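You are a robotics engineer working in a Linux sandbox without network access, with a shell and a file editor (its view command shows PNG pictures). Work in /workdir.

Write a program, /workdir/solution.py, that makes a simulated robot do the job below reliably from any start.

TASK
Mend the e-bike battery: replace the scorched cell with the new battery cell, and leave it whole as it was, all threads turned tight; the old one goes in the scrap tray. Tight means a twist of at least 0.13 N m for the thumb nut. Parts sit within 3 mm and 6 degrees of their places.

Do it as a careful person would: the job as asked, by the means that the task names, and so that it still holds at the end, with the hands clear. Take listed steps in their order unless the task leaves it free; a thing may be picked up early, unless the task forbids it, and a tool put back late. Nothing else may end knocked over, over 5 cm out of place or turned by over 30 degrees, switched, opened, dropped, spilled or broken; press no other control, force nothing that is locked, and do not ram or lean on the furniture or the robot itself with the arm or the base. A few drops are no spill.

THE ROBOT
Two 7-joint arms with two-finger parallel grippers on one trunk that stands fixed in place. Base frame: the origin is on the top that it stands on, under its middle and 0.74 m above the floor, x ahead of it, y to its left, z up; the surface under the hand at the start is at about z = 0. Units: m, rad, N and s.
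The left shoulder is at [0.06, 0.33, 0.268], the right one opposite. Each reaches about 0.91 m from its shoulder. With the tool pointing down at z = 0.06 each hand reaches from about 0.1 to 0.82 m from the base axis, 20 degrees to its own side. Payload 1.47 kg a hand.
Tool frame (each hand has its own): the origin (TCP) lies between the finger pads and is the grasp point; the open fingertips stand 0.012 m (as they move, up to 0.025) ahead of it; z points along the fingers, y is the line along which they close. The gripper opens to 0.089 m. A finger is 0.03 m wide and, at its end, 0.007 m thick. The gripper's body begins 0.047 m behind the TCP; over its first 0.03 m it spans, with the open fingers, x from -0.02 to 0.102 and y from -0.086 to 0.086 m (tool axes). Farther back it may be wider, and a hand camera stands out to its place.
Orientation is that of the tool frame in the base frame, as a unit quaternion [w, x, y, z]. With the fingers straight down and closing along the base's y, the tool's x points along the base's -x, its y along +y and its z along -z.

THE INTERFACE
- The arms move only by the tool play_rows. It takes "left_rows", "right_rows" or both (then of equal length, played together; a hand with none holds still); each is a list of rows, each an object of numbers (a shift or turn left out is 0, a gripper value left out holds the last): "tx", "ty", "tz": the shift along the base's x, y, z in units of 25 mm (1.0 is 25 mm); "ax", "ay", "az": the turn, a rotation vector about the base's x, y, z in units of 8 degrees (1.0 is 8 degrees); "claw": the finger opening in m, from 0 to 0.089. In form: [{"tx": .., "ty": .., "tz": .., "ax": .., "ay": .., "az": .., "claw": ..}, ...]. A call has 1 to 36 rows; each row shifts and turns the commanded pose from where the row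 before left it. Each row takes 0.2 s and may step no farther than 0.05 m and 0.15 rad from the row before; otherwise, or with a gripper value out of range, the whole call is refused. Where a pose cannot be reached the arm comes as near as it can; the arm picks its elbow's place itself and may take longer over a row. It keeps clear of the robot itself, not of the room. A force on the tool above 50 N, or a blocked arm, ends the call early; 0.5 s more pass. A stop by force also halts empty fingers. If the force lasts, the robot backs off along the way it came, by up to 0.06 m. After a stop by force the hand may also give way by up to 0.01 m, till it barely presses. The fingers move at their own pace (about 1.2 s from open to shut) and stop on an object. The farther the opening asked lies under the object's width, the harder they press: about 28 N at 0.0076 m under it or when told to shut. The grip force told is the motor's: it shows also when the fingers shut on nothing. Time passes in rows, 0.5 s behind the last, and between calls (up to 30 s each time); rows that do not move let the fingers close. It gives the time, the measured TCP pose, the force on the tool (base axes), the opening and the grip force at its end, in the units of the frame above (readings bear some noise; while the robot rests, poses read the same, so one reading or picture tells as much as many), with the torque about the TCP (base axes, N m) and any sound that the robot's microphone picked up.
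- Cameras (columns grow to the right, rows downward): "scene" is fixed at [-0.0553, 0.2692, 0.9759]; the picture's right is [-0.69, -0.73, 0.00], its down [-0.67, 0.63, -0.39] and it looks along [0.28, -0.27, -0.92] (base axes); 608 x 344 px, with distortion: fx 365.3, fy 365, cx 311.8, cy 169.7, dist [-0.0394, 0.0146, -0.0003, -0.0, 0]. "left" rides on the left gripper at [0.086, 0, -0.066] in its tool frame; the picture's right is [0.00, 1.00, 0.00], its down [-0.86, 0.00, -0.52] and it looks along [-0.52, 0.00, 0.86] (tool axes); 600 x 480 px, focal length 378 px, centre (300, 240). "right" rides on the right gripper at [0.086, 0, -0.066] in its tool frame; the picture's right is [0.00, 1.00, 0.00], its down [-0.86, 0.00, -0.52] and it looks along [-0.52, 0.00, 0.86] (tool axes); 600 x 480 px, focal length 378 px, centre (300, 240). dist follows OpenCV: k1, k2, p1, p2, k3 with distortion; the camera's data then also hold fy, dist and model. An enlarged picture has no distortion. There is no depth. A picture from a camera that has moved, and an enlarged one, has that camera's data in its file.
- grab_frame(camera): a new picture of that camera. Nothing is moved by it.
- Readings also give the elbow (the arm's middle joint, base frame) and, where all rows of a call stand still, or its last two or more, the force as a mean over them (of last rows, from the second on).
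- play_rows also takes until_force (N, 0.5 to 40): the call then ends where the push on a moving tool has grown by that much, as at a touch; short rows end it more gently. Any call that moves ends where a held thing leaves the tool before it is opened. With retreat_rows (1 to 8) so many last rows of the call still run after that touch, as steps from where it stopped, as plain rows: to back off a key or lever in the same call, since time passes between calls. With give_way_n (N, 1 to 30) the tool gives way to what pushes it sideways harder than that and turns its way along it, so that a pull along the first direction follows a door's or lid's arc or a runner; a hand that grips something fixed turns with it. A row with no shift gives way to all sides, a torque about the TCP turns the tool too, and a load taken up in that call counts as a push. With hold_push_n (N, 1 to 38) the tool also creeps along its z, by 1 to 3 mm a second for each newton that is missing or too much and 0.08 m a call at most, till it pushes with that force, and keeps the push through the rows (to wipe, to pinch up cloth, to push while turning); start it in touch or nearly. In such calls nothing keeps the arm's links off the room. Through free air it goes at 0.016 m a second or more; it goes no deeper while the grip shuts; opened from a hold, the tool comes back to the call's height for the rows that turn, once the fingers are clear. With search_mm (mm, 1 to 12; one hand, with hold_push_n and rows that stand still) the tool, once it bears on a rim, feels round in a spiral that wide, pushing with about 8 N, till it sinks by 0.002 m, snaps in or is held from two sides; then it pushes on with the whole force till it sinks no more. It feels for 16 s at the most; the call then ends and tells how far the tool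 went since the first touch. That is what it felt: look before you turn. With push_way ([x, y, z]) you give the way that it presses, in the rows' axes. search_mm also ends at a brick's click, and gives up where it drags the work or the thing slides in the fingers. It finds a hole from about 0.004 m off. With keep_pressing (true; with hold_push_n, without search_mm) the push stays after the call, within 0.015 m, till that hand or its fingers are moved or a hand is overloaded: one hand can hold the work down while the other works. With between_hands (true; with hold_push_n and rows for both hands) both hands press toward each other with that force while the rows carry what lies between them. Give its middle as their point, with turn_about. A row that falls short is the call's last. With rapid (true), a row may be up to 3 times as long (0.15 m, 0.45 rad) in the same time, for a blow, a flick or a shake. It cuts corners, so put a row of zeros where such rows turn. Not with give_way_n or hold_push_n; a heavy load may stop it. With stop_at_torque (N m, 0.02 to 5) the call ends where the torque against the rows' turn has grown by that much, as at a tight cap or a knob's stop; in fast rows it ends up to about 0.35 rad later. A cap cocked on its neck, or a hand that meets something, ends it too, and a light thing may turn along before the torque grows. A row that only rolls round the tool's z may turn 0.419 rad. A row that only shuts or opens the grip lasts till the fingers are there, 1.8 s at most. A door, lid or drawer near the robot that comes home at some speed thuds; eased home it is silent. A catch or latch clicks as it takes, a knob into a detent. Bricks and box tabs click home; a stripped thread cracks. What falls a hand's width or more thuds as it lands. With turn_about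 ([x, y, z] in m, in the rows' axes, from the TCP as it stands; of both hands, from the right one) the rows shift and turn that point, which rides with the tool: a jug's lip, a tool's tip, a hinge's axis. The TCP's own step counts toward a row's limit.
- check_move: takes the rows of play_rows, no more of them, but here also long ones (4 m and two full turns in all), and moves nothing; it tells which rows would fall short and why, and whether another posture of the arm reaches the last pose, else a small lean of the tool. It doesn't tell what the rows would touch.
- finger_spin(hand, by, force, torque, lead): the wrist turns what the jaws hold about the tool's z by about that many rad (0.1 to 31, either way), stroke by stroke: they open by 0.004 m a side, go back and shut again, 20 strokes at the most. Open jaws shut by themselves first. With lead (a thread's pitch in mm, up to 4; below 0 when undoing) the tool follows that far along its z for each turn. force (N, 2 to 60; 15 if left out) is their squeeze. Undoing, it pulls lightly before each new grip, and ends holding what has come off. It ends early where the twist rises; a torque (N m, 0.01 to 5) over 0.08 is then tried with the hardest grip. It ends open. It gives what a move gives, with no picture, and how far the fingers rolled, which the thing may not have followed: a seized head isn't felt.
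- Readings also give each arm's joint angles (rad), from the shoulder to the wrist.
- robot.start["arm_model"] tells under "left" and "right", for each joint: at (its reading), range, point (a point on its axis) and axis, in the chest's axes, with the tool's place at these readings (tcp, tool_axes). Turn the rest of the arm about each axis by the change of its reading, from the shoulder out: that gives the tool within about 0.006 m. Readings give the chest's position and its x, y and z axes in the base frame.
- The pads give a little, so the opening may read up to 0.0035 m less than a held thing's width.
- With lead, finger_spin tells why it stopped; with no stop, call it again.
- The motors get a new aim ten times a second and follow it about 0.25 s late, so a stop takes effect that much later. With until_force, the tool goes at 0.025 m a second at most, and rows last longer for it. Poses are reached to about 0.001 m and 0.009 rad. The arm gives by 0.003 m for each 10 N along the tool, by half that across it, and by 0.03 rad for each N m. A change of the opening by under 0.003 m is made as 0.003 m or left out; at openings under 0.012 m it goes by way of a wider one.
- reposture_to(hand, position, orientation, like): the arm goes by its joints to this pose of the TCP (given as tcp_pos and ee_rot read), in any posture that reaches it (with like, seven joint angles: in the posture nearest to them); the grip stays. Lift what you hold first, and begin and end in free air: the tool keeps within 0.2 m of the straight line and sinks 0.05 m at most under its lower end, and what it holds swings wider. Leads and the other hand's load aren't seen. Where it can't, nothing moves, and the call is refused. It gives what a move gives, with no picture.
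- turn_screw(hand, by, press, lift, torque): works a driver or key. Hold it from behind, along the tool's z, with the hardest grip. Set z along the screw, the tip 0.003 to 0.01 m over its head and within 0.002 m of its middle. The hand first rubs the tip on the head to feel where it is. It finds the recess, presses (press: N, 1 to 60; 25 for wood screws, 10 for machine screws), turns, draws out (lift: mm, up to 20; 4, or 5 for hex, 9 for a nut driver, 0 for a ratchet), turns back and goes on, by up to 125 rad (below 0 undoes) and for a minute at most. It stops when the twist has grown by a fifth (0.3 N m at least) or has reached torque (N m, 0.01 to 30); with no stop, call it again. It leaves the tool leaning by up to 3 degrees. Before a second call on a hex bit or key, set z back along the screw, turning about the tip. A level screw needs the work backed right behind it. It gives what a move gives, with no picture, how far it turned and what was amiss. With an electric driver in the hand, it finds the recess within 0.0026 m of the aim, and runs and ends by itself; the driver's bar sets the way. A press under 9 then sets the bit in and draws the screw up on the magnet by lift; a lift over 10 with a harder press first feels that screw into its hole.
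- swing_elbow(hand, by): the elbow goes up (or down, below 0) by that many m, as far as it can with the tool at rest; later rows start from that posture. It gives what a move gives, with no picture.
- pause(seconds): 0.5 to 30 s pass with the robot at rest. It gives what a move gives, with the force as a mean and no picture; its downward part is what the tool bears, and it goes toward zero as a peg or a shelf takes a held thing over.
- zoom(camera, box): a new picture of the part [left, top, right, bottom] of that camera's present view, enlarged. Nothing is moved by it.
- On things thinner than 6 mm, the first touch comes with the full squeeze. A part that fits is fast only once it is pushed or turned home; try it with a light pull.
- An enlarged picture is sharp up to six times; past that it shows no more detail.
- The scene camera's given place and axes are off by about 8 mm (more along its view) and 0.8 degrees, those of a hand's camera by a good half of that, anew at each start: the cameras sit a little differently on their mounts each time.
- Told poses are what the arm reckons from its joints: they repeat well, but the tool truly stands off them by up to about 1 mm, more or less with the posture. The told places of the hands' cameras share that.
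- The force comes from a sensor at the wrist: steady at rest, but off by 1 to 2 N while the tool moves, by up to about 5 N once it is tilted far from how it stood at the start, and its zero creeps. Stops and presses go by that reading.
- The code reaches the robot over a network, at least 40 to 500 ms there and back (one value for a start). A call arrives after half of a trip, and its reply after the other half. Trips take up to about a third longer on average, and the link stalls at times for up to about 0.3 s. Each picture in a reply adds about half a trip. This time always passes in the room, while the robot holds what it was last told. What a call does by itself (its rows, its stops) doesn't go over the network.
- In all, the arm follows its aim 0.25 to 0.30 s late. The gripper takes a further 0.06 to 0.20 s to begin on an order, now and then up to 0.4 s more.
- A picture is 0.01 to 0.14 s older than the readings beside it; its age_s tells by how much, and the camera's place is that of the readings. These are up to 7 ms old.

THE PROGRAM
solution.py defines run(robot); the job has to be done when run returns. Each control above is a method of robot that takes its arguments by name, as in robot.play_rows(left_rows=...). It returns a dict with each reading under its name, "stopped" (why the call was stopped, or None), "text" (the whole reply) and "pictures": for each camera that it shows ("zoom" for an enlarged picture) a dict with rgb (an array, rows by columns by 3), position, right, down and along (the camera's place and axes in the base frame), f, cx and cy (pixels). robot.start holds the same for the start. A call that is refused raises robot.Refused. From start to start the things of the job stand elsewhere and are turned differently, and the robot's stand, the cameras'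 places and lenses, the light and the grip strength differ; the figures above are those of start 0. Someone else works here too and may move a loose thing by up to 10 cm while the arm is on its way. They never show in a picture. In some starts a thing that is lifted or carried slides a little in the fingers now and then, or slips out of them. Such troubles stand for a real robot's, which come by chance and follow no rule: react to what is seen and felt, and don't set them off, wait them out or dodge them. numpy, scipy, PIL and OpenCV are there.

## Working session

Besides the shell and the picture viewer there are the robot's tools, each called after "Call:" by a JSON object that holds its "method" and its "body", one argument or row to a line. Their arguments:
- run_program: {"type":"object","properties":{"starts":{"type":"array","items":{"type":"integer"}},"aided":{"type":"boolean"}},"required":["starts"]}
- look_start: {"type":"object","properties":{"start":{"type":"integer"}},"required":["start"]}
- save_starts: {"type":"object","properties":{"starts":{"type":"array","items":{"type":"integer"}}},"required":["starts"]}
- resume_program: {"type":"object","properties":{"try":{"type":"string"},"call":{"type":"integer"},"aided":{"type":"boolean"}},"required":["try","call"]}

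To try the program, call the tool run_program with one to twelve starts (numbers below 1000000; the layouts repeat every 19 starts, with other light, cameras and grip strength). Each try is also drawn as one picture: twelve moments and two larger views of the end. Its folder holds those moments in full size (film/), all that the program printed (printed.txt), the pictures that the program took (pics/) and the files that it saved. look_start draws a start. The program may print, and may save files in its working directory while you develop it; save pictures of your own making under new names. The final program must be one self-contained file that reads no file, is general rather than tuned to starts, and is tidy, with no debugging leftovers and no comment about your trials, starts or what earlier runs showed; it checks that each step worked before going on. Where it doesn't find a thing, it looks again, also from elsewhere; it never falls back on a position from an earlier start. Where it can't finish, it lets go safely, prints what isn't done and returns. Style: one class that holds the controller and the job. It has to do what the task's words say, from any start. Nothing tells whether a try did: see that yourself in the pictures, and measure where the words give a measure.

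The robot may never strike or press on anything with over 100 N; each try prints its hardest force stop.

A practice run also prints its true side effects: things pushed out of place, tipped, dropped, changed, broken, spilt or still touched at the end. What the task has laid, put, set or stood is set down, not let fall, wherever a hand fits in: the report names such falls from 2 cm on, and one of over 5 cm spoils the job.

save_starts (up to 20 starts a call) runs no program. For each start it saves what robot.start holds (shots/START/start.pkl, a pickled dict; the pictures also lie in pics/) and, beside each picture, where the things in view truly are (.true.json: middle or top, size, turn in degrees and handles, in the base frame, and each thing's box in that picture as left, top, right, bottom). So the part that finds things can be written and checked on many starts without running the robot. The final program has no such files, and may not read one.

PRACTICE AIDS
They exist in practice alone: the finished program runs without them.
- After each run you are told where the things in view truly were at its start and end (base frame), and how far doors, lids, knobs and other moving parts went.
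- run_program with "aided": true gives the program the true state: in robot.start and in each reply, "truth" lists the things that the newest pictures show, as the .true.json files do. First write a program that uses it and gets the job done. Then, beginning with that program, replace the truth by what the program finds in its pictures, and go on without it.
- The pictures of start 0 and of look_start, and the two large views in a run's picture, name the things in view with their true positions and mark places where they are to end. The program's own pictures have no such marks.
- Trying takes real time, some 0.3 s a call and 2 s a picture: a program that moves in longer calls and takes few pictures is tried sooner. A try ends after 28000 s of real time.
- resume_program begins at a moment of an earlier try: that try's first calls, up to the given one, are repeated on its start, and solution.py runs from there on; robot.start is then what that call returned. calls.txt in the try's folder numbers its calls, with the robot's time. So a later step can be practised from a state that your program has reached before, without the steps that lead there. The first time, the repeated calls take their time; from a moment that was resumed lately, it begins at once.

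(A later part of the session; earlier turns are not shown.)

```bash
cd /workdir; ls; ls src; wc -l src/*.py; cat src/z_dev.py; cat build.sh
```

```text
__pycache__
build.sh
dev0.py
dev025.py
dev1.py
devsol.py
explib.py
final.py
geo.py
lg.sh
log.txt
mock.py
mont.py
pics
rep.py
res.py
runs
shots
showp.py
showq.py
sm.sh
solution.py
src
src_023
src_025
src_032
src_042
src_043
src_049
src_053
src_057
start0
sub.py
t1.py
t2.py
t3.py
t4.py
t5.py
t6.py
tmp
topv.py
a_head.py
b_motion.py
c_vision.py
d_plan.py
e_handle.py
f_job.py
y_flip.py
z_dev.py
  167 src/a_head.py
  216 src/b_motion.py
  262 src/c_vision.py
  412 src/d_plan.py
  350 src/e_handle.py
  157 src/f_job.py
   13 src/y_flip.py
  130 src/z_dev.py
 1707 total


# ======== development only ========
import pickle, sys, time, traceback
np.set_printoptions(precision=4, suppress=True, linewidth=220)


INJECT = 0.13
LIMIT = 1200


class Recorder:
    def __init__(self, robot, out):
        self._r, self._o, self.start, self.Refused = robot, out, robot.start, robot.Refused
        pickle.dump(robot.start, out); out.flush()

    def __getattr__(self, name):
        def f(**a):
            try:
                r = getattr(self._r, name)(**a)
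            except self._r.Refused as e:
                pickle.dump((name, a, str(e)), self._o); self._o.flush(); raise
            pickle.dump((name, a, dict(r)), self._o); self._o.flush()
            return r
        return f


def short(v):
    if isinstance(v, np.ndarray): return np.array2string(v, precision=4, suppress_small=True, separator=' ', max_line_width=999).replace('  ', ' ')
    if isinstance(v, dict) and 'rgb' in v: return '<view %s>' % v.get('n')
    if isinstance(v, list) and len(v) > 2 and isinstance(v[0], dict): return '<%d views>' % len(v)
    if isinstance(v, (list, tuple)): return '[' + ', '.join(short(x) for x in v[:6]) + (', ..]' if len(v) > 6 else ']')
    if isinstance(v, (float, np.floating)): return '%.4g' % v
    if callable(v) or hasattr(v, '__next__'): return '~'
    return str(v)[:200]


class Dev(BatteryMender):
    depth, calls, pics, truth = 0, 0, 0, {}

    def __init__(self, robot, log='log.txt'):
        self.log = open(log, 'w'); self.t0 = time.time(); self.drops = 0
        self.dice = np.random.default_rng(int(robot.start['pictures']['scene']['rgb'].sum()) if 'scene' in robot.start.get('pictures', {}) else 0)
        super().__init__(robot)

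    def say(self, *a):
        print('%4d %6.1f ' % (self.calls, self.reading['time_s']) + ' ' * self.depth + ' '.join(map(str, a)), file=self.log, flush=True)

    def call(self, control, **a):
        self.calls += 1
        if self.calls > LIMIT: raise MemoryError('too many calls')
        r = super().call(control, **a)
        if control == 'check_move':
            if 'every row' not in r['text']: self.say('check:', r['text'][:230].replace('\n', ' '))
        elif control != 'grab_frame':
            h = self.hand; extra = [l for l in r['text'].split('\n') if l and not l.startswith(('left_', 'right_', 'chest', 'head', 'time_s', 'stops so', 'right joints', 'left joints'))]
            self.say(control[:4], len(a.get(h + '_rows', ())), {k: v for k, v in a.items() if k not in (h + '_rows', 'hand', 'orientation')} or '', 'aim', short(self.aim), 'at', r[h + '_tcp_pos'], 'w', r[h + '_grip_width'], 'g', r[h + '_grip_force'], 'F', r[h + '_force'], 'J', str(np.round(r[h + '_joint angles'], 1).tolist()).replace(' ', ''), '!! ' + ' | '.join(extra)[:260] if extra else '')
        elif r.get('truth'):
            for t in r['truth']:
                if 'centre' in t and self.truth.get(t['name']) != (t['centre'], t.get('yaw'), t.get('tilt')):
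                    self.truth[t['name']] = (t['centre'], t.get('yaw'), t.get('tilt'))
                    if not self.held: self.say('TRUTH', t['name'], *self.truth[t['name']])
        return r

    step, skip = -1, 0

    def dump(self):
        keys = 'heights places seats strokes lost fallen spent battery site lens_error table_tone hand aim aim_axes held calls step'.split()
        with open('states.pkl' if self.log.name == 'log.txt' else '/dev/null', 'ab') as f: pickle.dump({k: getattr(self, k) for k in keys}, f)

    def attempt(self, step, *a):
        if a: return super().attempt(step, *a)
        self.step += 1
        if self.step < self.skip: return None
        self.dump(); past = []

        def once():
            try: step()
            except RuntimeError as e:
                past.append(str(e))
                if len(past) > 2 and len(set(past[-3:])) == 1 and 'slipped' not in past[-1]: raise TimeoutError(past[-1])
                raise
            except Exception:
                traceback.print_exc(file=self.log); raise
        try: return super().attempt(once)
        except TimeoutError as e: return e

    def move(self, *path, **k):
        if INJECT and self.held and not k and len(path) > 4 and self.dice.random() < INJECT and self.drops < 4:
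            self.drops += 1
            rows = self.rows(path, self.pace(), TURN); n = int(self.dice.integers(0, len(rows) - 2))
            self.say('INJECT', self.held['name'], n, 'of', len(rows))
            rows = rows[:n + 2]; rows[n] = dict(rows[n], claw=min(self.held['width'] + 0.01, WIDE))
            for first in range(0, len(rows), 36): self.call('play_rows', **{self.hand + '_rows': rows[first:first + 36]})
            self.call('play_rows', **{self.hand + '_rows': [{'claw': 0.0}]}); self.follow(trail=self.along([self.aim, *(g for g in path if isinstance(g, np.ndarray))], .05, 20)); self.check_load()
            raise RuntimeError('injected, but still held')
        return super().move(*path, **k)

    def grab(self):
        v = super().grab(); v['n'] = self.calls; return v


def traced(name, brief=False):
    def f(self, *a, **k):
        if name in ('recover', 'seat', 'put_aside'): self.dump()
        if not brief: self.say('>', name, *map(short, a), *('%s=%s' % (x, short(y)) for x, y in k.items()))
        self.depth += 1; t = time.process_time()
        try:
            r = getattr(BatteryMender, name)(self, *a, **k)
        except RuntimeError as e:
            self.depth -= 1; self.say('<', name, 'RAISED', e); raise
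        self.depth -= 1
        if brief or r is not None: self.say('<', name, *(map(short, a) if brief else ()), '=', short(r), '(%.1fs)' % (time.process_time() - t) if time.process_time() - t > 0.5 else '')
        return r
    setattr(Dev, name, f)


for _n in 'survey find pick put seat unscrew screw_on take_off put_on scrap_old_cell fit_new_cell work_with recover let_go approach inspect_row measure_load fetch find_old_cell cell_in_seat put_aside tip_over turn_over give_up'.split():
    if hasattr(BatteryMender, _n): traced(_n)
for _n in 'fit spot touch_down comes_off sunk sag'.split():
    traced(_n, True)


def run(robot):
    m = Dev(Recorder(robot, open('rec.pkl', 'wb')))
    try:
        m.run()
    except Exception:
        traceback.print_exc(file=m.log); print('CRASH', traceback.format_exc()[-100:])
    m.say('END real %.0f s' % (time.time() - m.t0), 'lens', short(m.lens_error['right'])); m.log.flush()
#!/bin/bash
cd /workdir/src
cat a_head.py b_motion.py c_vision.py d_plan.py e_handle.py f_job.py > ../final.py
if [ "$1" = final ]; then cp ../final.py ../solution.py; else cat ../final.py z_dev.py $2 > ../solution.py; fi
cat ../final.py z_dev.py > ../devsol.py
cd ..; python -c "import ast;ast.parse(open('solution.py').read())"; wc -l final.py
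```

```bash
cd /workdir; cat src/a_head.py src/b_motion.py
```

```text
"""Mend the e-bike battery: swap its scorched cell for the new one and close it up again.

A pose is an array [x, y, z, yaw, tilt] in metres and degrees. For a thing it gives its middle; tilt 0
is upright. For a hand it gives the TCP; tilt 0 is fingers down, with the camera looking toward yaw,
and a tilt above 0 swings the fingers to the camera's side.
"""
import contextlib
import functools
import itertools

import cv2
import numpy as np
from scipy import ndimage
from scipy.optimize import least_squares
from scipy.spatial.transform import Rotation

# The things: size, colour, grip point over the middle, TCP behind the grip point, finger opening, and how far
# a grip may lean and lie aside of the middle.
ASIDES = (0, 0.005, 0.009, 0.012)
CELL = dict(size=(0.021, 0.021, 0.07), rise=0.023, behind=0.012, opening=0.042, lean=45, asides=ASIDES,
            round=True)
NUT = dict(size=(0.02, 0.02, 0.012), colour='brass', rise=0.0, behind=0.0215, opening=0.04, lean=30, asides=ASIDES,
           round=True)
STUD = dict(size=(0.01, 0.01, 0.098), round=True)
THINGS = {
    'cover': dict(size=(0.313, 0.056, 0.092), colour='grey', rise=0.024, behind=0.0, opening=0.089, lean=15,
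                  asides=(0, 0.04, 0.08), round=False),
    'bar': dict(size=(0.293, 0.024, 0.0085), colour='orange', rise=0.0, behind=0.0232, opening=0.045, lean=15,
                asides=(0, 0.04, 0.08, 0.12), round=False),
    'first nut': NUT, 'second nut': NUT,
    'new cell': dict(CELL, colour='green'), 'old cell': dict(CELL, colour='brown'),
    'tray': dict(size=(0.11, 0.085, 0.026), colour='red', round=False),
    'base': dict(size=(0.35, 0.056, 0.024), round=False),
    'row': dict(size=(0.24, 0.022, 0.078), round=False),
    'first stud': STUD, 'second stud': STUD,
}
# The battery: where its parts sit (along its axis, height of their middle) and its small measures.
SEATS = {'cover': (0.0, 0.06), 'bar': (0.0, 0.0823), 'first nut': (0.137, 0.093), 'second nut': (-0.137, 0.093)}
FIXTURES = {'base': (0.0, 0.012), 'row': (0.0, 0.039), 'first stud': (0.137, 0.049), 'second stud': (-0.137, 0.049)}
CELL_SITES, CELL_HEIGHT, RED_END = (np.arange(10) - 4.5) * 0.024, 0.043, 0.014
PLATES, PLATE_SIZE = (np.arange(5) - 2) * 0.048, (0.036, 0.0105, 0.0)
THREAD_PITCH, THREAD_LENGTH, TRAY_FLOOR, TIPPED = 0.0008, 0.0045, 0.004, 47
# The hand camera in the tool frame, and the points of an open finger that bound it in the picture.
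LENS_PLACE = {'left': (0.0864, 0.0, -0.0669), 'right': (0.0864, 0.0, -0.0663)}
LENS_AXES = np.array([[0.0, -0.85605, -0.5169], [1.0, 0.0, 0.0], [0.0, -0.5169, 0.85605]])
PAD_EDGE, FINGER_END = np.array([-0.0189, 0.0444, 0.007]), np.array([0.0146, 0.051, 0.012])
# The map of the table, the height above which the hands move freely, and where they look from.
MAP_CORNER, MAP_STEP, MAP_SHAPE = np.array([-0.2, -0.75]), 0.005, (200, 320)
TRAVEL_HEIGHT, CLUTTER_TOP, SAFE_HEIGHT, WALL = 0.14, 0.29, 0.36, 1.0
NODE, YAWS = 4, np.arange(-495, 136, 15)
WRIST, SHOULDER, POST, TURN, WIDE, GIVE = 0.27, 0.268, 0.04, 7.0, 0.089, 0.0005
PLAIN_POSTURE, RESTING_POSTURE = (0, -0.5, 0, 2.1, 0, 1.5, 0), (1.75, -0.1, -2.1, 0.9, 0, 2.25, 0)
LOOKOUTS = {
    'left': ((0.38, 0.33, 0), (0.27, 0.1, 0), (0.42, 0.2, 25), (0.41, 0.35, 50), (0.27, 0.45, 10)),
    'right': ((0.38, -0.3, 0), (0.41, -0.36, 50), (0.42, -0.15, 45), (0.4, 0.05, 25), (0.3, 0.17, 25),
              (0.22, 0.02, 0), (0.27, -0.12, 0)),
}
MORE_LOOKOUTS = {
    'left': ((0.15, 0.06, 0), (0.35, 0.05, 50), (0.3, 0.44, 50), (0.33, 0.22, 0), (0.42, 0.42, 0)),
    'right': ((0.1, -0.07, 45), (0.17, 0.08, 45), (0.32, 0.08, 50), (0.42, -0.2, 0), (0.4, -0.42, 15)),
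}
# Grips on a lying cell: those that can stand it up, others across it, and those by its ends. Each kind gives the
# hand's turns from the cell's yaw with its tilts, the grip points in the cell's frame, and the finger opening.
LYING_GRIPS = (
    (((180, 45), (180, 60), (0, -35)), ((0, 0, 0.02),), 0.032),
    ([(turn, tilt) for tilt in (0, 15, -15, 30, 45) for turn in (0, 180)], [(0, 0, z) for z in (0.02, 0, -0.02)], 0.032),
    ([(turn, tilt) for tilt in (0, 15, -15, 30, 45) for turn in (90, -90)], [(0, y, 0) for y in (0, 0.013, -0.013)], WIDE),
)


def pose(place, yaw=0.0, tilt=0.0):
    return np.array([*place[:3], yaw, tilt], float)


def shifted(start, by=(0, 0, 0), yaw=0.0):
    return start + pose(by, yaw)


def raised(start, by):
    return shifted(start, (0, 0, by))


def axes(of):
    """A thing's axes, as columns."""
    yaw, tilt = np.radians(of[3:5])
    return cv2.Rodrigues(np.array([0, 0, yaw]))[0] @ cv2.Rodrigues(np.array([0, tilt, 0]))[0]


def tool_axes(of):
    return axes(of) * [-1, 1, -1]


def backed(tool, by):
    """A tool pose drawn back along its fingers."""
    return shifted(tool, -by * tool_axes(tool)[:, 2])


def withdrawn(tool, by):
    """A tool pose drawn back from a thing that it has let go; a hand that leans far back goes straight up."""
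    return raised(tool, by) if tool[4] > 40 else backed(tool, by)


def placed(points, at):
    return points @ axes(at).T + at[:3]


def wrap(degrees, span=360):
    return (degrees + span / 2) % span - span / 2


def bearing(vector):
    return np.degrees(np.arctan2(vector[1], vector[0]))


def apart(one, other):
    return np.linalg.norm(one[:2] - other[:2])


def ramp(value, zero, one):
    return np.clip((value - zero) / (one - zero), 0, 1)


def map_cells(points):
    cells = ((points - MAP_CORNER) / MAP_STEP).round().astype(int).clip(0, np.subtract(MAP_SHAPE, 1))
    return cells[..., 0], cells[..., 1]


def node_at(tool):
    return (np.abs(YAWS - tool[3]).argmin(), *np.array(map_cells(tool[:2] + NODE * MAP_STEP / 2)) // NODE)


def box(spans, spacing=1.0):
    """Points that fill a box given by its three (from, to) spans; by default only its corners."""
    ticks = [np.linspace(low, high, int(np.ceil(abs(high - low) / spacing)) + 1) for low, high in spans]
    return np.array(list(itertools.product(*ticks)))


def block(size, spacing=1.0):
    return box([(-side / 2, side / 2) for side in size], spacing)


def filled(boxes):
    return np.concatenate([box(spans, 0.012) for spans in boxes])


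def fingertip(width):
    """How far the fingertips stand ahead of the TCP at an opening."""
    return 0.025 - 0.013 * (max(width - 0.02, 0) / 0.069) ** 2


def finger_depth(width, tilt):
    """How far the lowest corner of a finger lies under the TCP."""
    return fingertip(width) * np.cos(np.radians(tilt)) + 0.015 * np.sin(np.radians(abs(tilt)))


def hand_boxes(width):
    """The boxes in the tool frame that hold the fingers at this opening, and those of the rest of the hand."""
    tip, half = fingertip(width), width / 2
    links = ((0.009, tip - 0.02, tip), (0.016, tip - 0.045, tip - 0.02), (0.028, tip - 0.065, tip - 0.045),
             (0.047, -0.1, tip - 0.065))
    fingers = [((-0.017, 0.017), (side * half, side * (half + thick)), (back, front))
               for side in (-1, 1) for thick, back, front in links]
    body = [((-0.028, 0.028), (-0.054, 0.054), (-0.13, -0.047)), ((0.028, 0.105), (-0.02, 0.02), (-0.1, -0.047)),
            ((-0.057, -0.028), (-0.02, 0.02), (-0.13, -0.085)), ((-0.045, 0.045), (-0.045, 0.045), (-0.25, -0.13))]
    return fingers, body


class BatteryMender:
    """Controller and job. One hand works at a time; a step that goes wrong raises RuntimeError."""

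    def __init__(self, robot):
        self.robot = robot
        self.reading = robot.start
        self.posts = {hand: np.array(robot.start['arm_model'][hand]['point'][0][:2]) for hand in LENS_PLACE}
        self.hand = self.aim = self.aim_axes = self.held = None
        self.lens_error = {hand: np.zeros(6) for hand in LENS_PLACE}
        self.table_tone = {}
        self.grid = MAP_CORNER + MAP_STEP * np.moveaxis(np.indices(MAP_SHAPE), 0, -1)
        self.heights = np.full(MAP_SHAPE, CLUTTER_TOP, np.float32)
        self.places, self.seats, self.strokes = {}, {}, {}
        self.lost, self.fallen, self.spent = [], set(), []
        self.battery = self.site = None

    # ---- Moving the working hand ----

    def call(self, control, **arguments):
        try:
            reply = getattr(self.robot, control)(**arguments)
        except self.robot.Refused as refusal:
            raise RuntimeError(f'{control} was refused: {refusal}') from None
        if 'left_tcp_pos' in reply:
            self.reading = reply
        return reply

    def sensed(self, what):
        return np.array(self.reading[f'{self.hand}_{what}'])

    def radial_yaw(self, tool):
        """The yaw at which the wrist stands in the middle of its range."""
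        return bearing(backed(tool, WRIST)[:2] - self.posts[self.hand]) - 180

    def unwound(self, tool):
        middle = self.radial_yaw(tool)
        return pose(tool, middle + wrap(tool[3] - middle), tool[4])

    def follow(self, view=None, trail=None):
        """Take the measured pose, from the readings or more finely from a view, as the commanded one.

        The whole turns in its yaw are those of the nearest pose of the trail that the hand was sent along.
        """
        if view:
            place, matrix = view['tcp'], view['tool']
        else:
            place, matrix = self.sensed('tcp_pos'), Rotation.from_quat(np.roll(self.sensed('ee_rot'), -1)).as_matrix()
        near = min(trail or [self.aim],
                   key=lambda tool: np.linalg.norm(tool[:3] - place) + 0.1 * np.linalg.norm(tool_axes(tool) - matrix))
        yaw = near[3] + wrap(bearing(matrix[:, 1]) - 90 - near[3])
        fingers = matrix[:, 2] @ tool_axes(pose(place, yaw))
        self.aim, self.aim_axes = pose(place, yaw, bearing(fingers[[2, 0]])), matrix

    @staticmethod
    def between(start, goal, step, turn):
        span = goal - start
        count = int(np.ceil(max(1, np.linalg.norm(span[:3]) / step - 0.1, np.linalg.norm(span[3:]) / turn - 0.02)))
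        return [start + span * (k + 1) / count for k in range(count)]

    def along(self, corners, step, turn):
        return corners[:1] + [tool for leg in zip(corners, corners[1:]) for tool in self.between(*leg, step, turn)]

    def rows(self, path, step, turn):
        """Rows through the poses of a path; a plain number in it is a finger opening, None a short rest."""
        rows, here, here_axes = [], self.aim, self.aim_axes
        for goal in path:
            if not isinstance(goal, np.ndarray):
                rows.append({} if goal is None else {'claw': goal})
                continue
            for there in self.between(here, goal, step, turn):
                there_axes = tool_axes(there)
                spin = np.degrees(Rotation.from_matrix(there_axes @ here_axes.T).as_rotvec())
                values = np.r_[(there - here)[:3] / 0.025, spin / 8].round(5).tolist()
                rows.append(dict(zip(('tx', 'ty', 'tz', 'ax', 'ay', 'az'), values)))
                here, here_axes = there, there_axes
        return rows

    def pace(self):
        return 0.025 if self.held else 0.04

    def move(self, *path, step=None, turn=TURN, slack=0.012, **guard):
        """Follow a path and check the outcome. Tells whether it ran to its end, which a guard may prevent."""
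        rows = self.rows(path, step or self.pace(), turn)
        corners = [self.aim, *(goal for goal in path if isinstance(goal, np.ndarray))]
        if corners[1:]:
            self.aim, self.aim_axes = corners[-1], tool_axes(corners[-1])
        for first in range(0, len(rows), 36):
            reply = self.call('play_rows', **{self.hand + '_rows': rows[first:first + 36]}, **guard)
            stopped, cut_short = reply['stopped'], 'out of reach' in reply['text']
            if stopped or cut_short:
                break
        if not stopped and self.lag() > 0.004:
            self.call('pause', seconds=0.5)
        short = self.lag() > slack
        if stopped or cut_short or self.lag() > 0.004 and np.linalg.norm(self.sensed('force')) < 7:
            self.follow(trail=self.along(corners, 0.05, 20))
        self.check_load()
        if stopped and not guard:
            raise RuntimeError(f'the {self.hand} hand was stopped on its way')
        if short and not stopped:
            raise RuntimeError(f'the {self.hand} arm fell short')
        return not stopped

    def lag(self):
        return np.linalg.norm(self.sensed('tcp_pos') - self.aim[:3])

    def touch_down(self, goal, force=3.0):
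        """Sink toward a pose till the hand feels a touch. Tells how far above the pose it came to rest."""
        self.move(raised(goal, -0.018), step=0.004, until_force=force)
        return self.aim[2] - goal[2]

    def feel_for_hole(self):
        """Feel round till the held part sinks into its seat, then stop leaning on it."""
        self.move(*[None] * 3, slack=1, hold_push_n=8, search_mm=5, push_way=[0, 0, -1])
        self.follow()
        relaxed, self.aim = self.aim, shifted(self.aim, -GIVE * self.sensed('force') * (not self.reading['stopped']))
        self.move(relaxed)

    def check_load(self):
        if self.held and self.sensed('grip_width') < 0.6 * self.held['width']:
            name, self.places[self.held['name']] = self.held['name'], self.load_pose()
            self.held = None
            self.lost.append(name)
            self.fallen.add(name)
            raise RuntimeError(f'the {name} slipped out of the fingers')

    def load_pose(self):
        middle, twist = self.aim[:3] + tool_axes(self.aim) @ self.held['offset'], self.held['twist']
        return pose(middle, self.aim[3] + twist, -90 if twist else self.aim[4] - self.held['tilt'])

    def tool_for(self, place):
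        """The tool pose that brings the held thing to a place."""
        tool = pose(place, place[3] - self.held['twist'], place[4] + self.held['tilt'])
        return shifted(tool, -tool_axes(tool) @ self.held['offset'])

    def solved(self, joints, tool):
        """The joint angles that bring the hand to a pose near by with the least change, as the arm does it."""
        model = self.robot.start['arm_model'][self.hand]
        for _ in range(2):
            turn, shift, links = np.eye(3), np.array([0, 0, SHOULDER]), []
            for point, axis, angle in zip(model['point'], model['axis'], joints - model['at']):
                point, axis = turn @ point + shift, turn @ axis
                step = cv2.Rodrigues(axis * angle)[0]
                turn, shift = step @ turn, step @ (shift - point) + point
                links.append((point, axis))
            points, spindles = np.moveaxis(np.array(links), 1, 0)
            place, spin = turn @ model['tcp'] + shift, tool_axes(tool) @ model['tool_axes'] @ turn.T
            jacobian = np.hstack([np.cross(spindles, place - points), spindles]).T
            joints = joints + np.linalg.pinv(jacobian, 0.01) @ np.r_[tool[:3] - place, cv2.Rodrigues(spin)[0].ravel()]
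        return joints

    def reposture(self, tool, joints):
        """Go to a pose in the posture nearest to some joint angles. Tells whether the arm found a way."""
        try:
            self.call('reposture_to', hand=self.hand, position=tool[:3].tolist(), like=list(map(float, joints)),
                      orientation=np.roll(Rotation.from_matrix(tool_axes(tool)).as_quat(), 1).tolist())
        except RuntimeError:
            return False
        self.aim, self.aim_axes = tool, tool_axes(tool)
        return True

    def take_posture(self, tool, joints):
        self.must(any(self.reposture(raised(tool, up), joints) for up in (0, 0.02, 0.04)),
                  f'the {self.hand} arm finds no way into its posture')

    def ease_elbow(self, path):
        """Swing the elbow beforehand if it would drift far to one side along a path. Tells whether it was swung."""
        tools = self.along([self.aim, *path], 0.05, 20)[1:]

        def sway(joints):
            return max(abs(later[2]) for later in itertools.accumulate(tools, self.solved, initial=joints))

        joints, best = self.sensed('joint angles'), []
        least = sway(joints) - 0.3
        for side in (-1, 1) if least > 0.6 else ():
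            steps = [joints]
            while len(steps) < 7:
                steps.append(self.solved(steps[-1] + 0.6 * side * np.eye(7)[2], self.aim))
                worst = sway(steps[-1]) + 0.04 * len(steps)
                if worst < least and abs(steps[-1][6]) < 3.05:
                    best, least = steps[1:], worst
        for joints in best:
            if not self.reposture(self.aim, joints):
                break
        self.check_load()
        return bool(best)

    def stand_ready(self):
        """Lift the hand clear and bring the arm into its plain posture, elbow up."""
        ready = pose((*(self.posts[self.hand] + [0.32, 0]), SAFE_HEIGHT), -180)
        if self.aim[2] < CLUTTER_TOP:
            self.approach([[ready]])
        if self.aim[2] < SAFE_HEIGHT - 0.01:
            self.move(raised(self.aim, SAFE_HEIGHT - self.aim[2]), slack=0.1)
        self.take_posture(raised(ready, 0.02), PLAIN_POSTURE)

    def get_set(self, opening):
        """Before taking a thing: undo any swing of the elbow or flip of the wrist, and open the fingers."""
        _, _, elbow, _, forearm, wrist, _ = self.sensed('joint angles')
        if abs(elbow) > 1.0 or abs(forearm) > 1.8 or wrist < 0.1:
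            self.stand_ready()
        self.move(opening)

    def work_with(self, hand):
        """Change hands. The left arm rests high, with the bulge of its shoulder turned away from the battery."""
        if hand == self.hand:
            return
        if self.hand:
            self.stand_ready()
        if self.hand == 'left':
            self.take_posture(pose((*(self.posts['left'] + [0.348, 0.127]), 0.56), -160), RESTING_POSTURE)
        self.hand = hand
        self.follow(trail=[np.zeros(5)])
        self.aim = self.unwound(self.aim)
        self.stand_ready()
```

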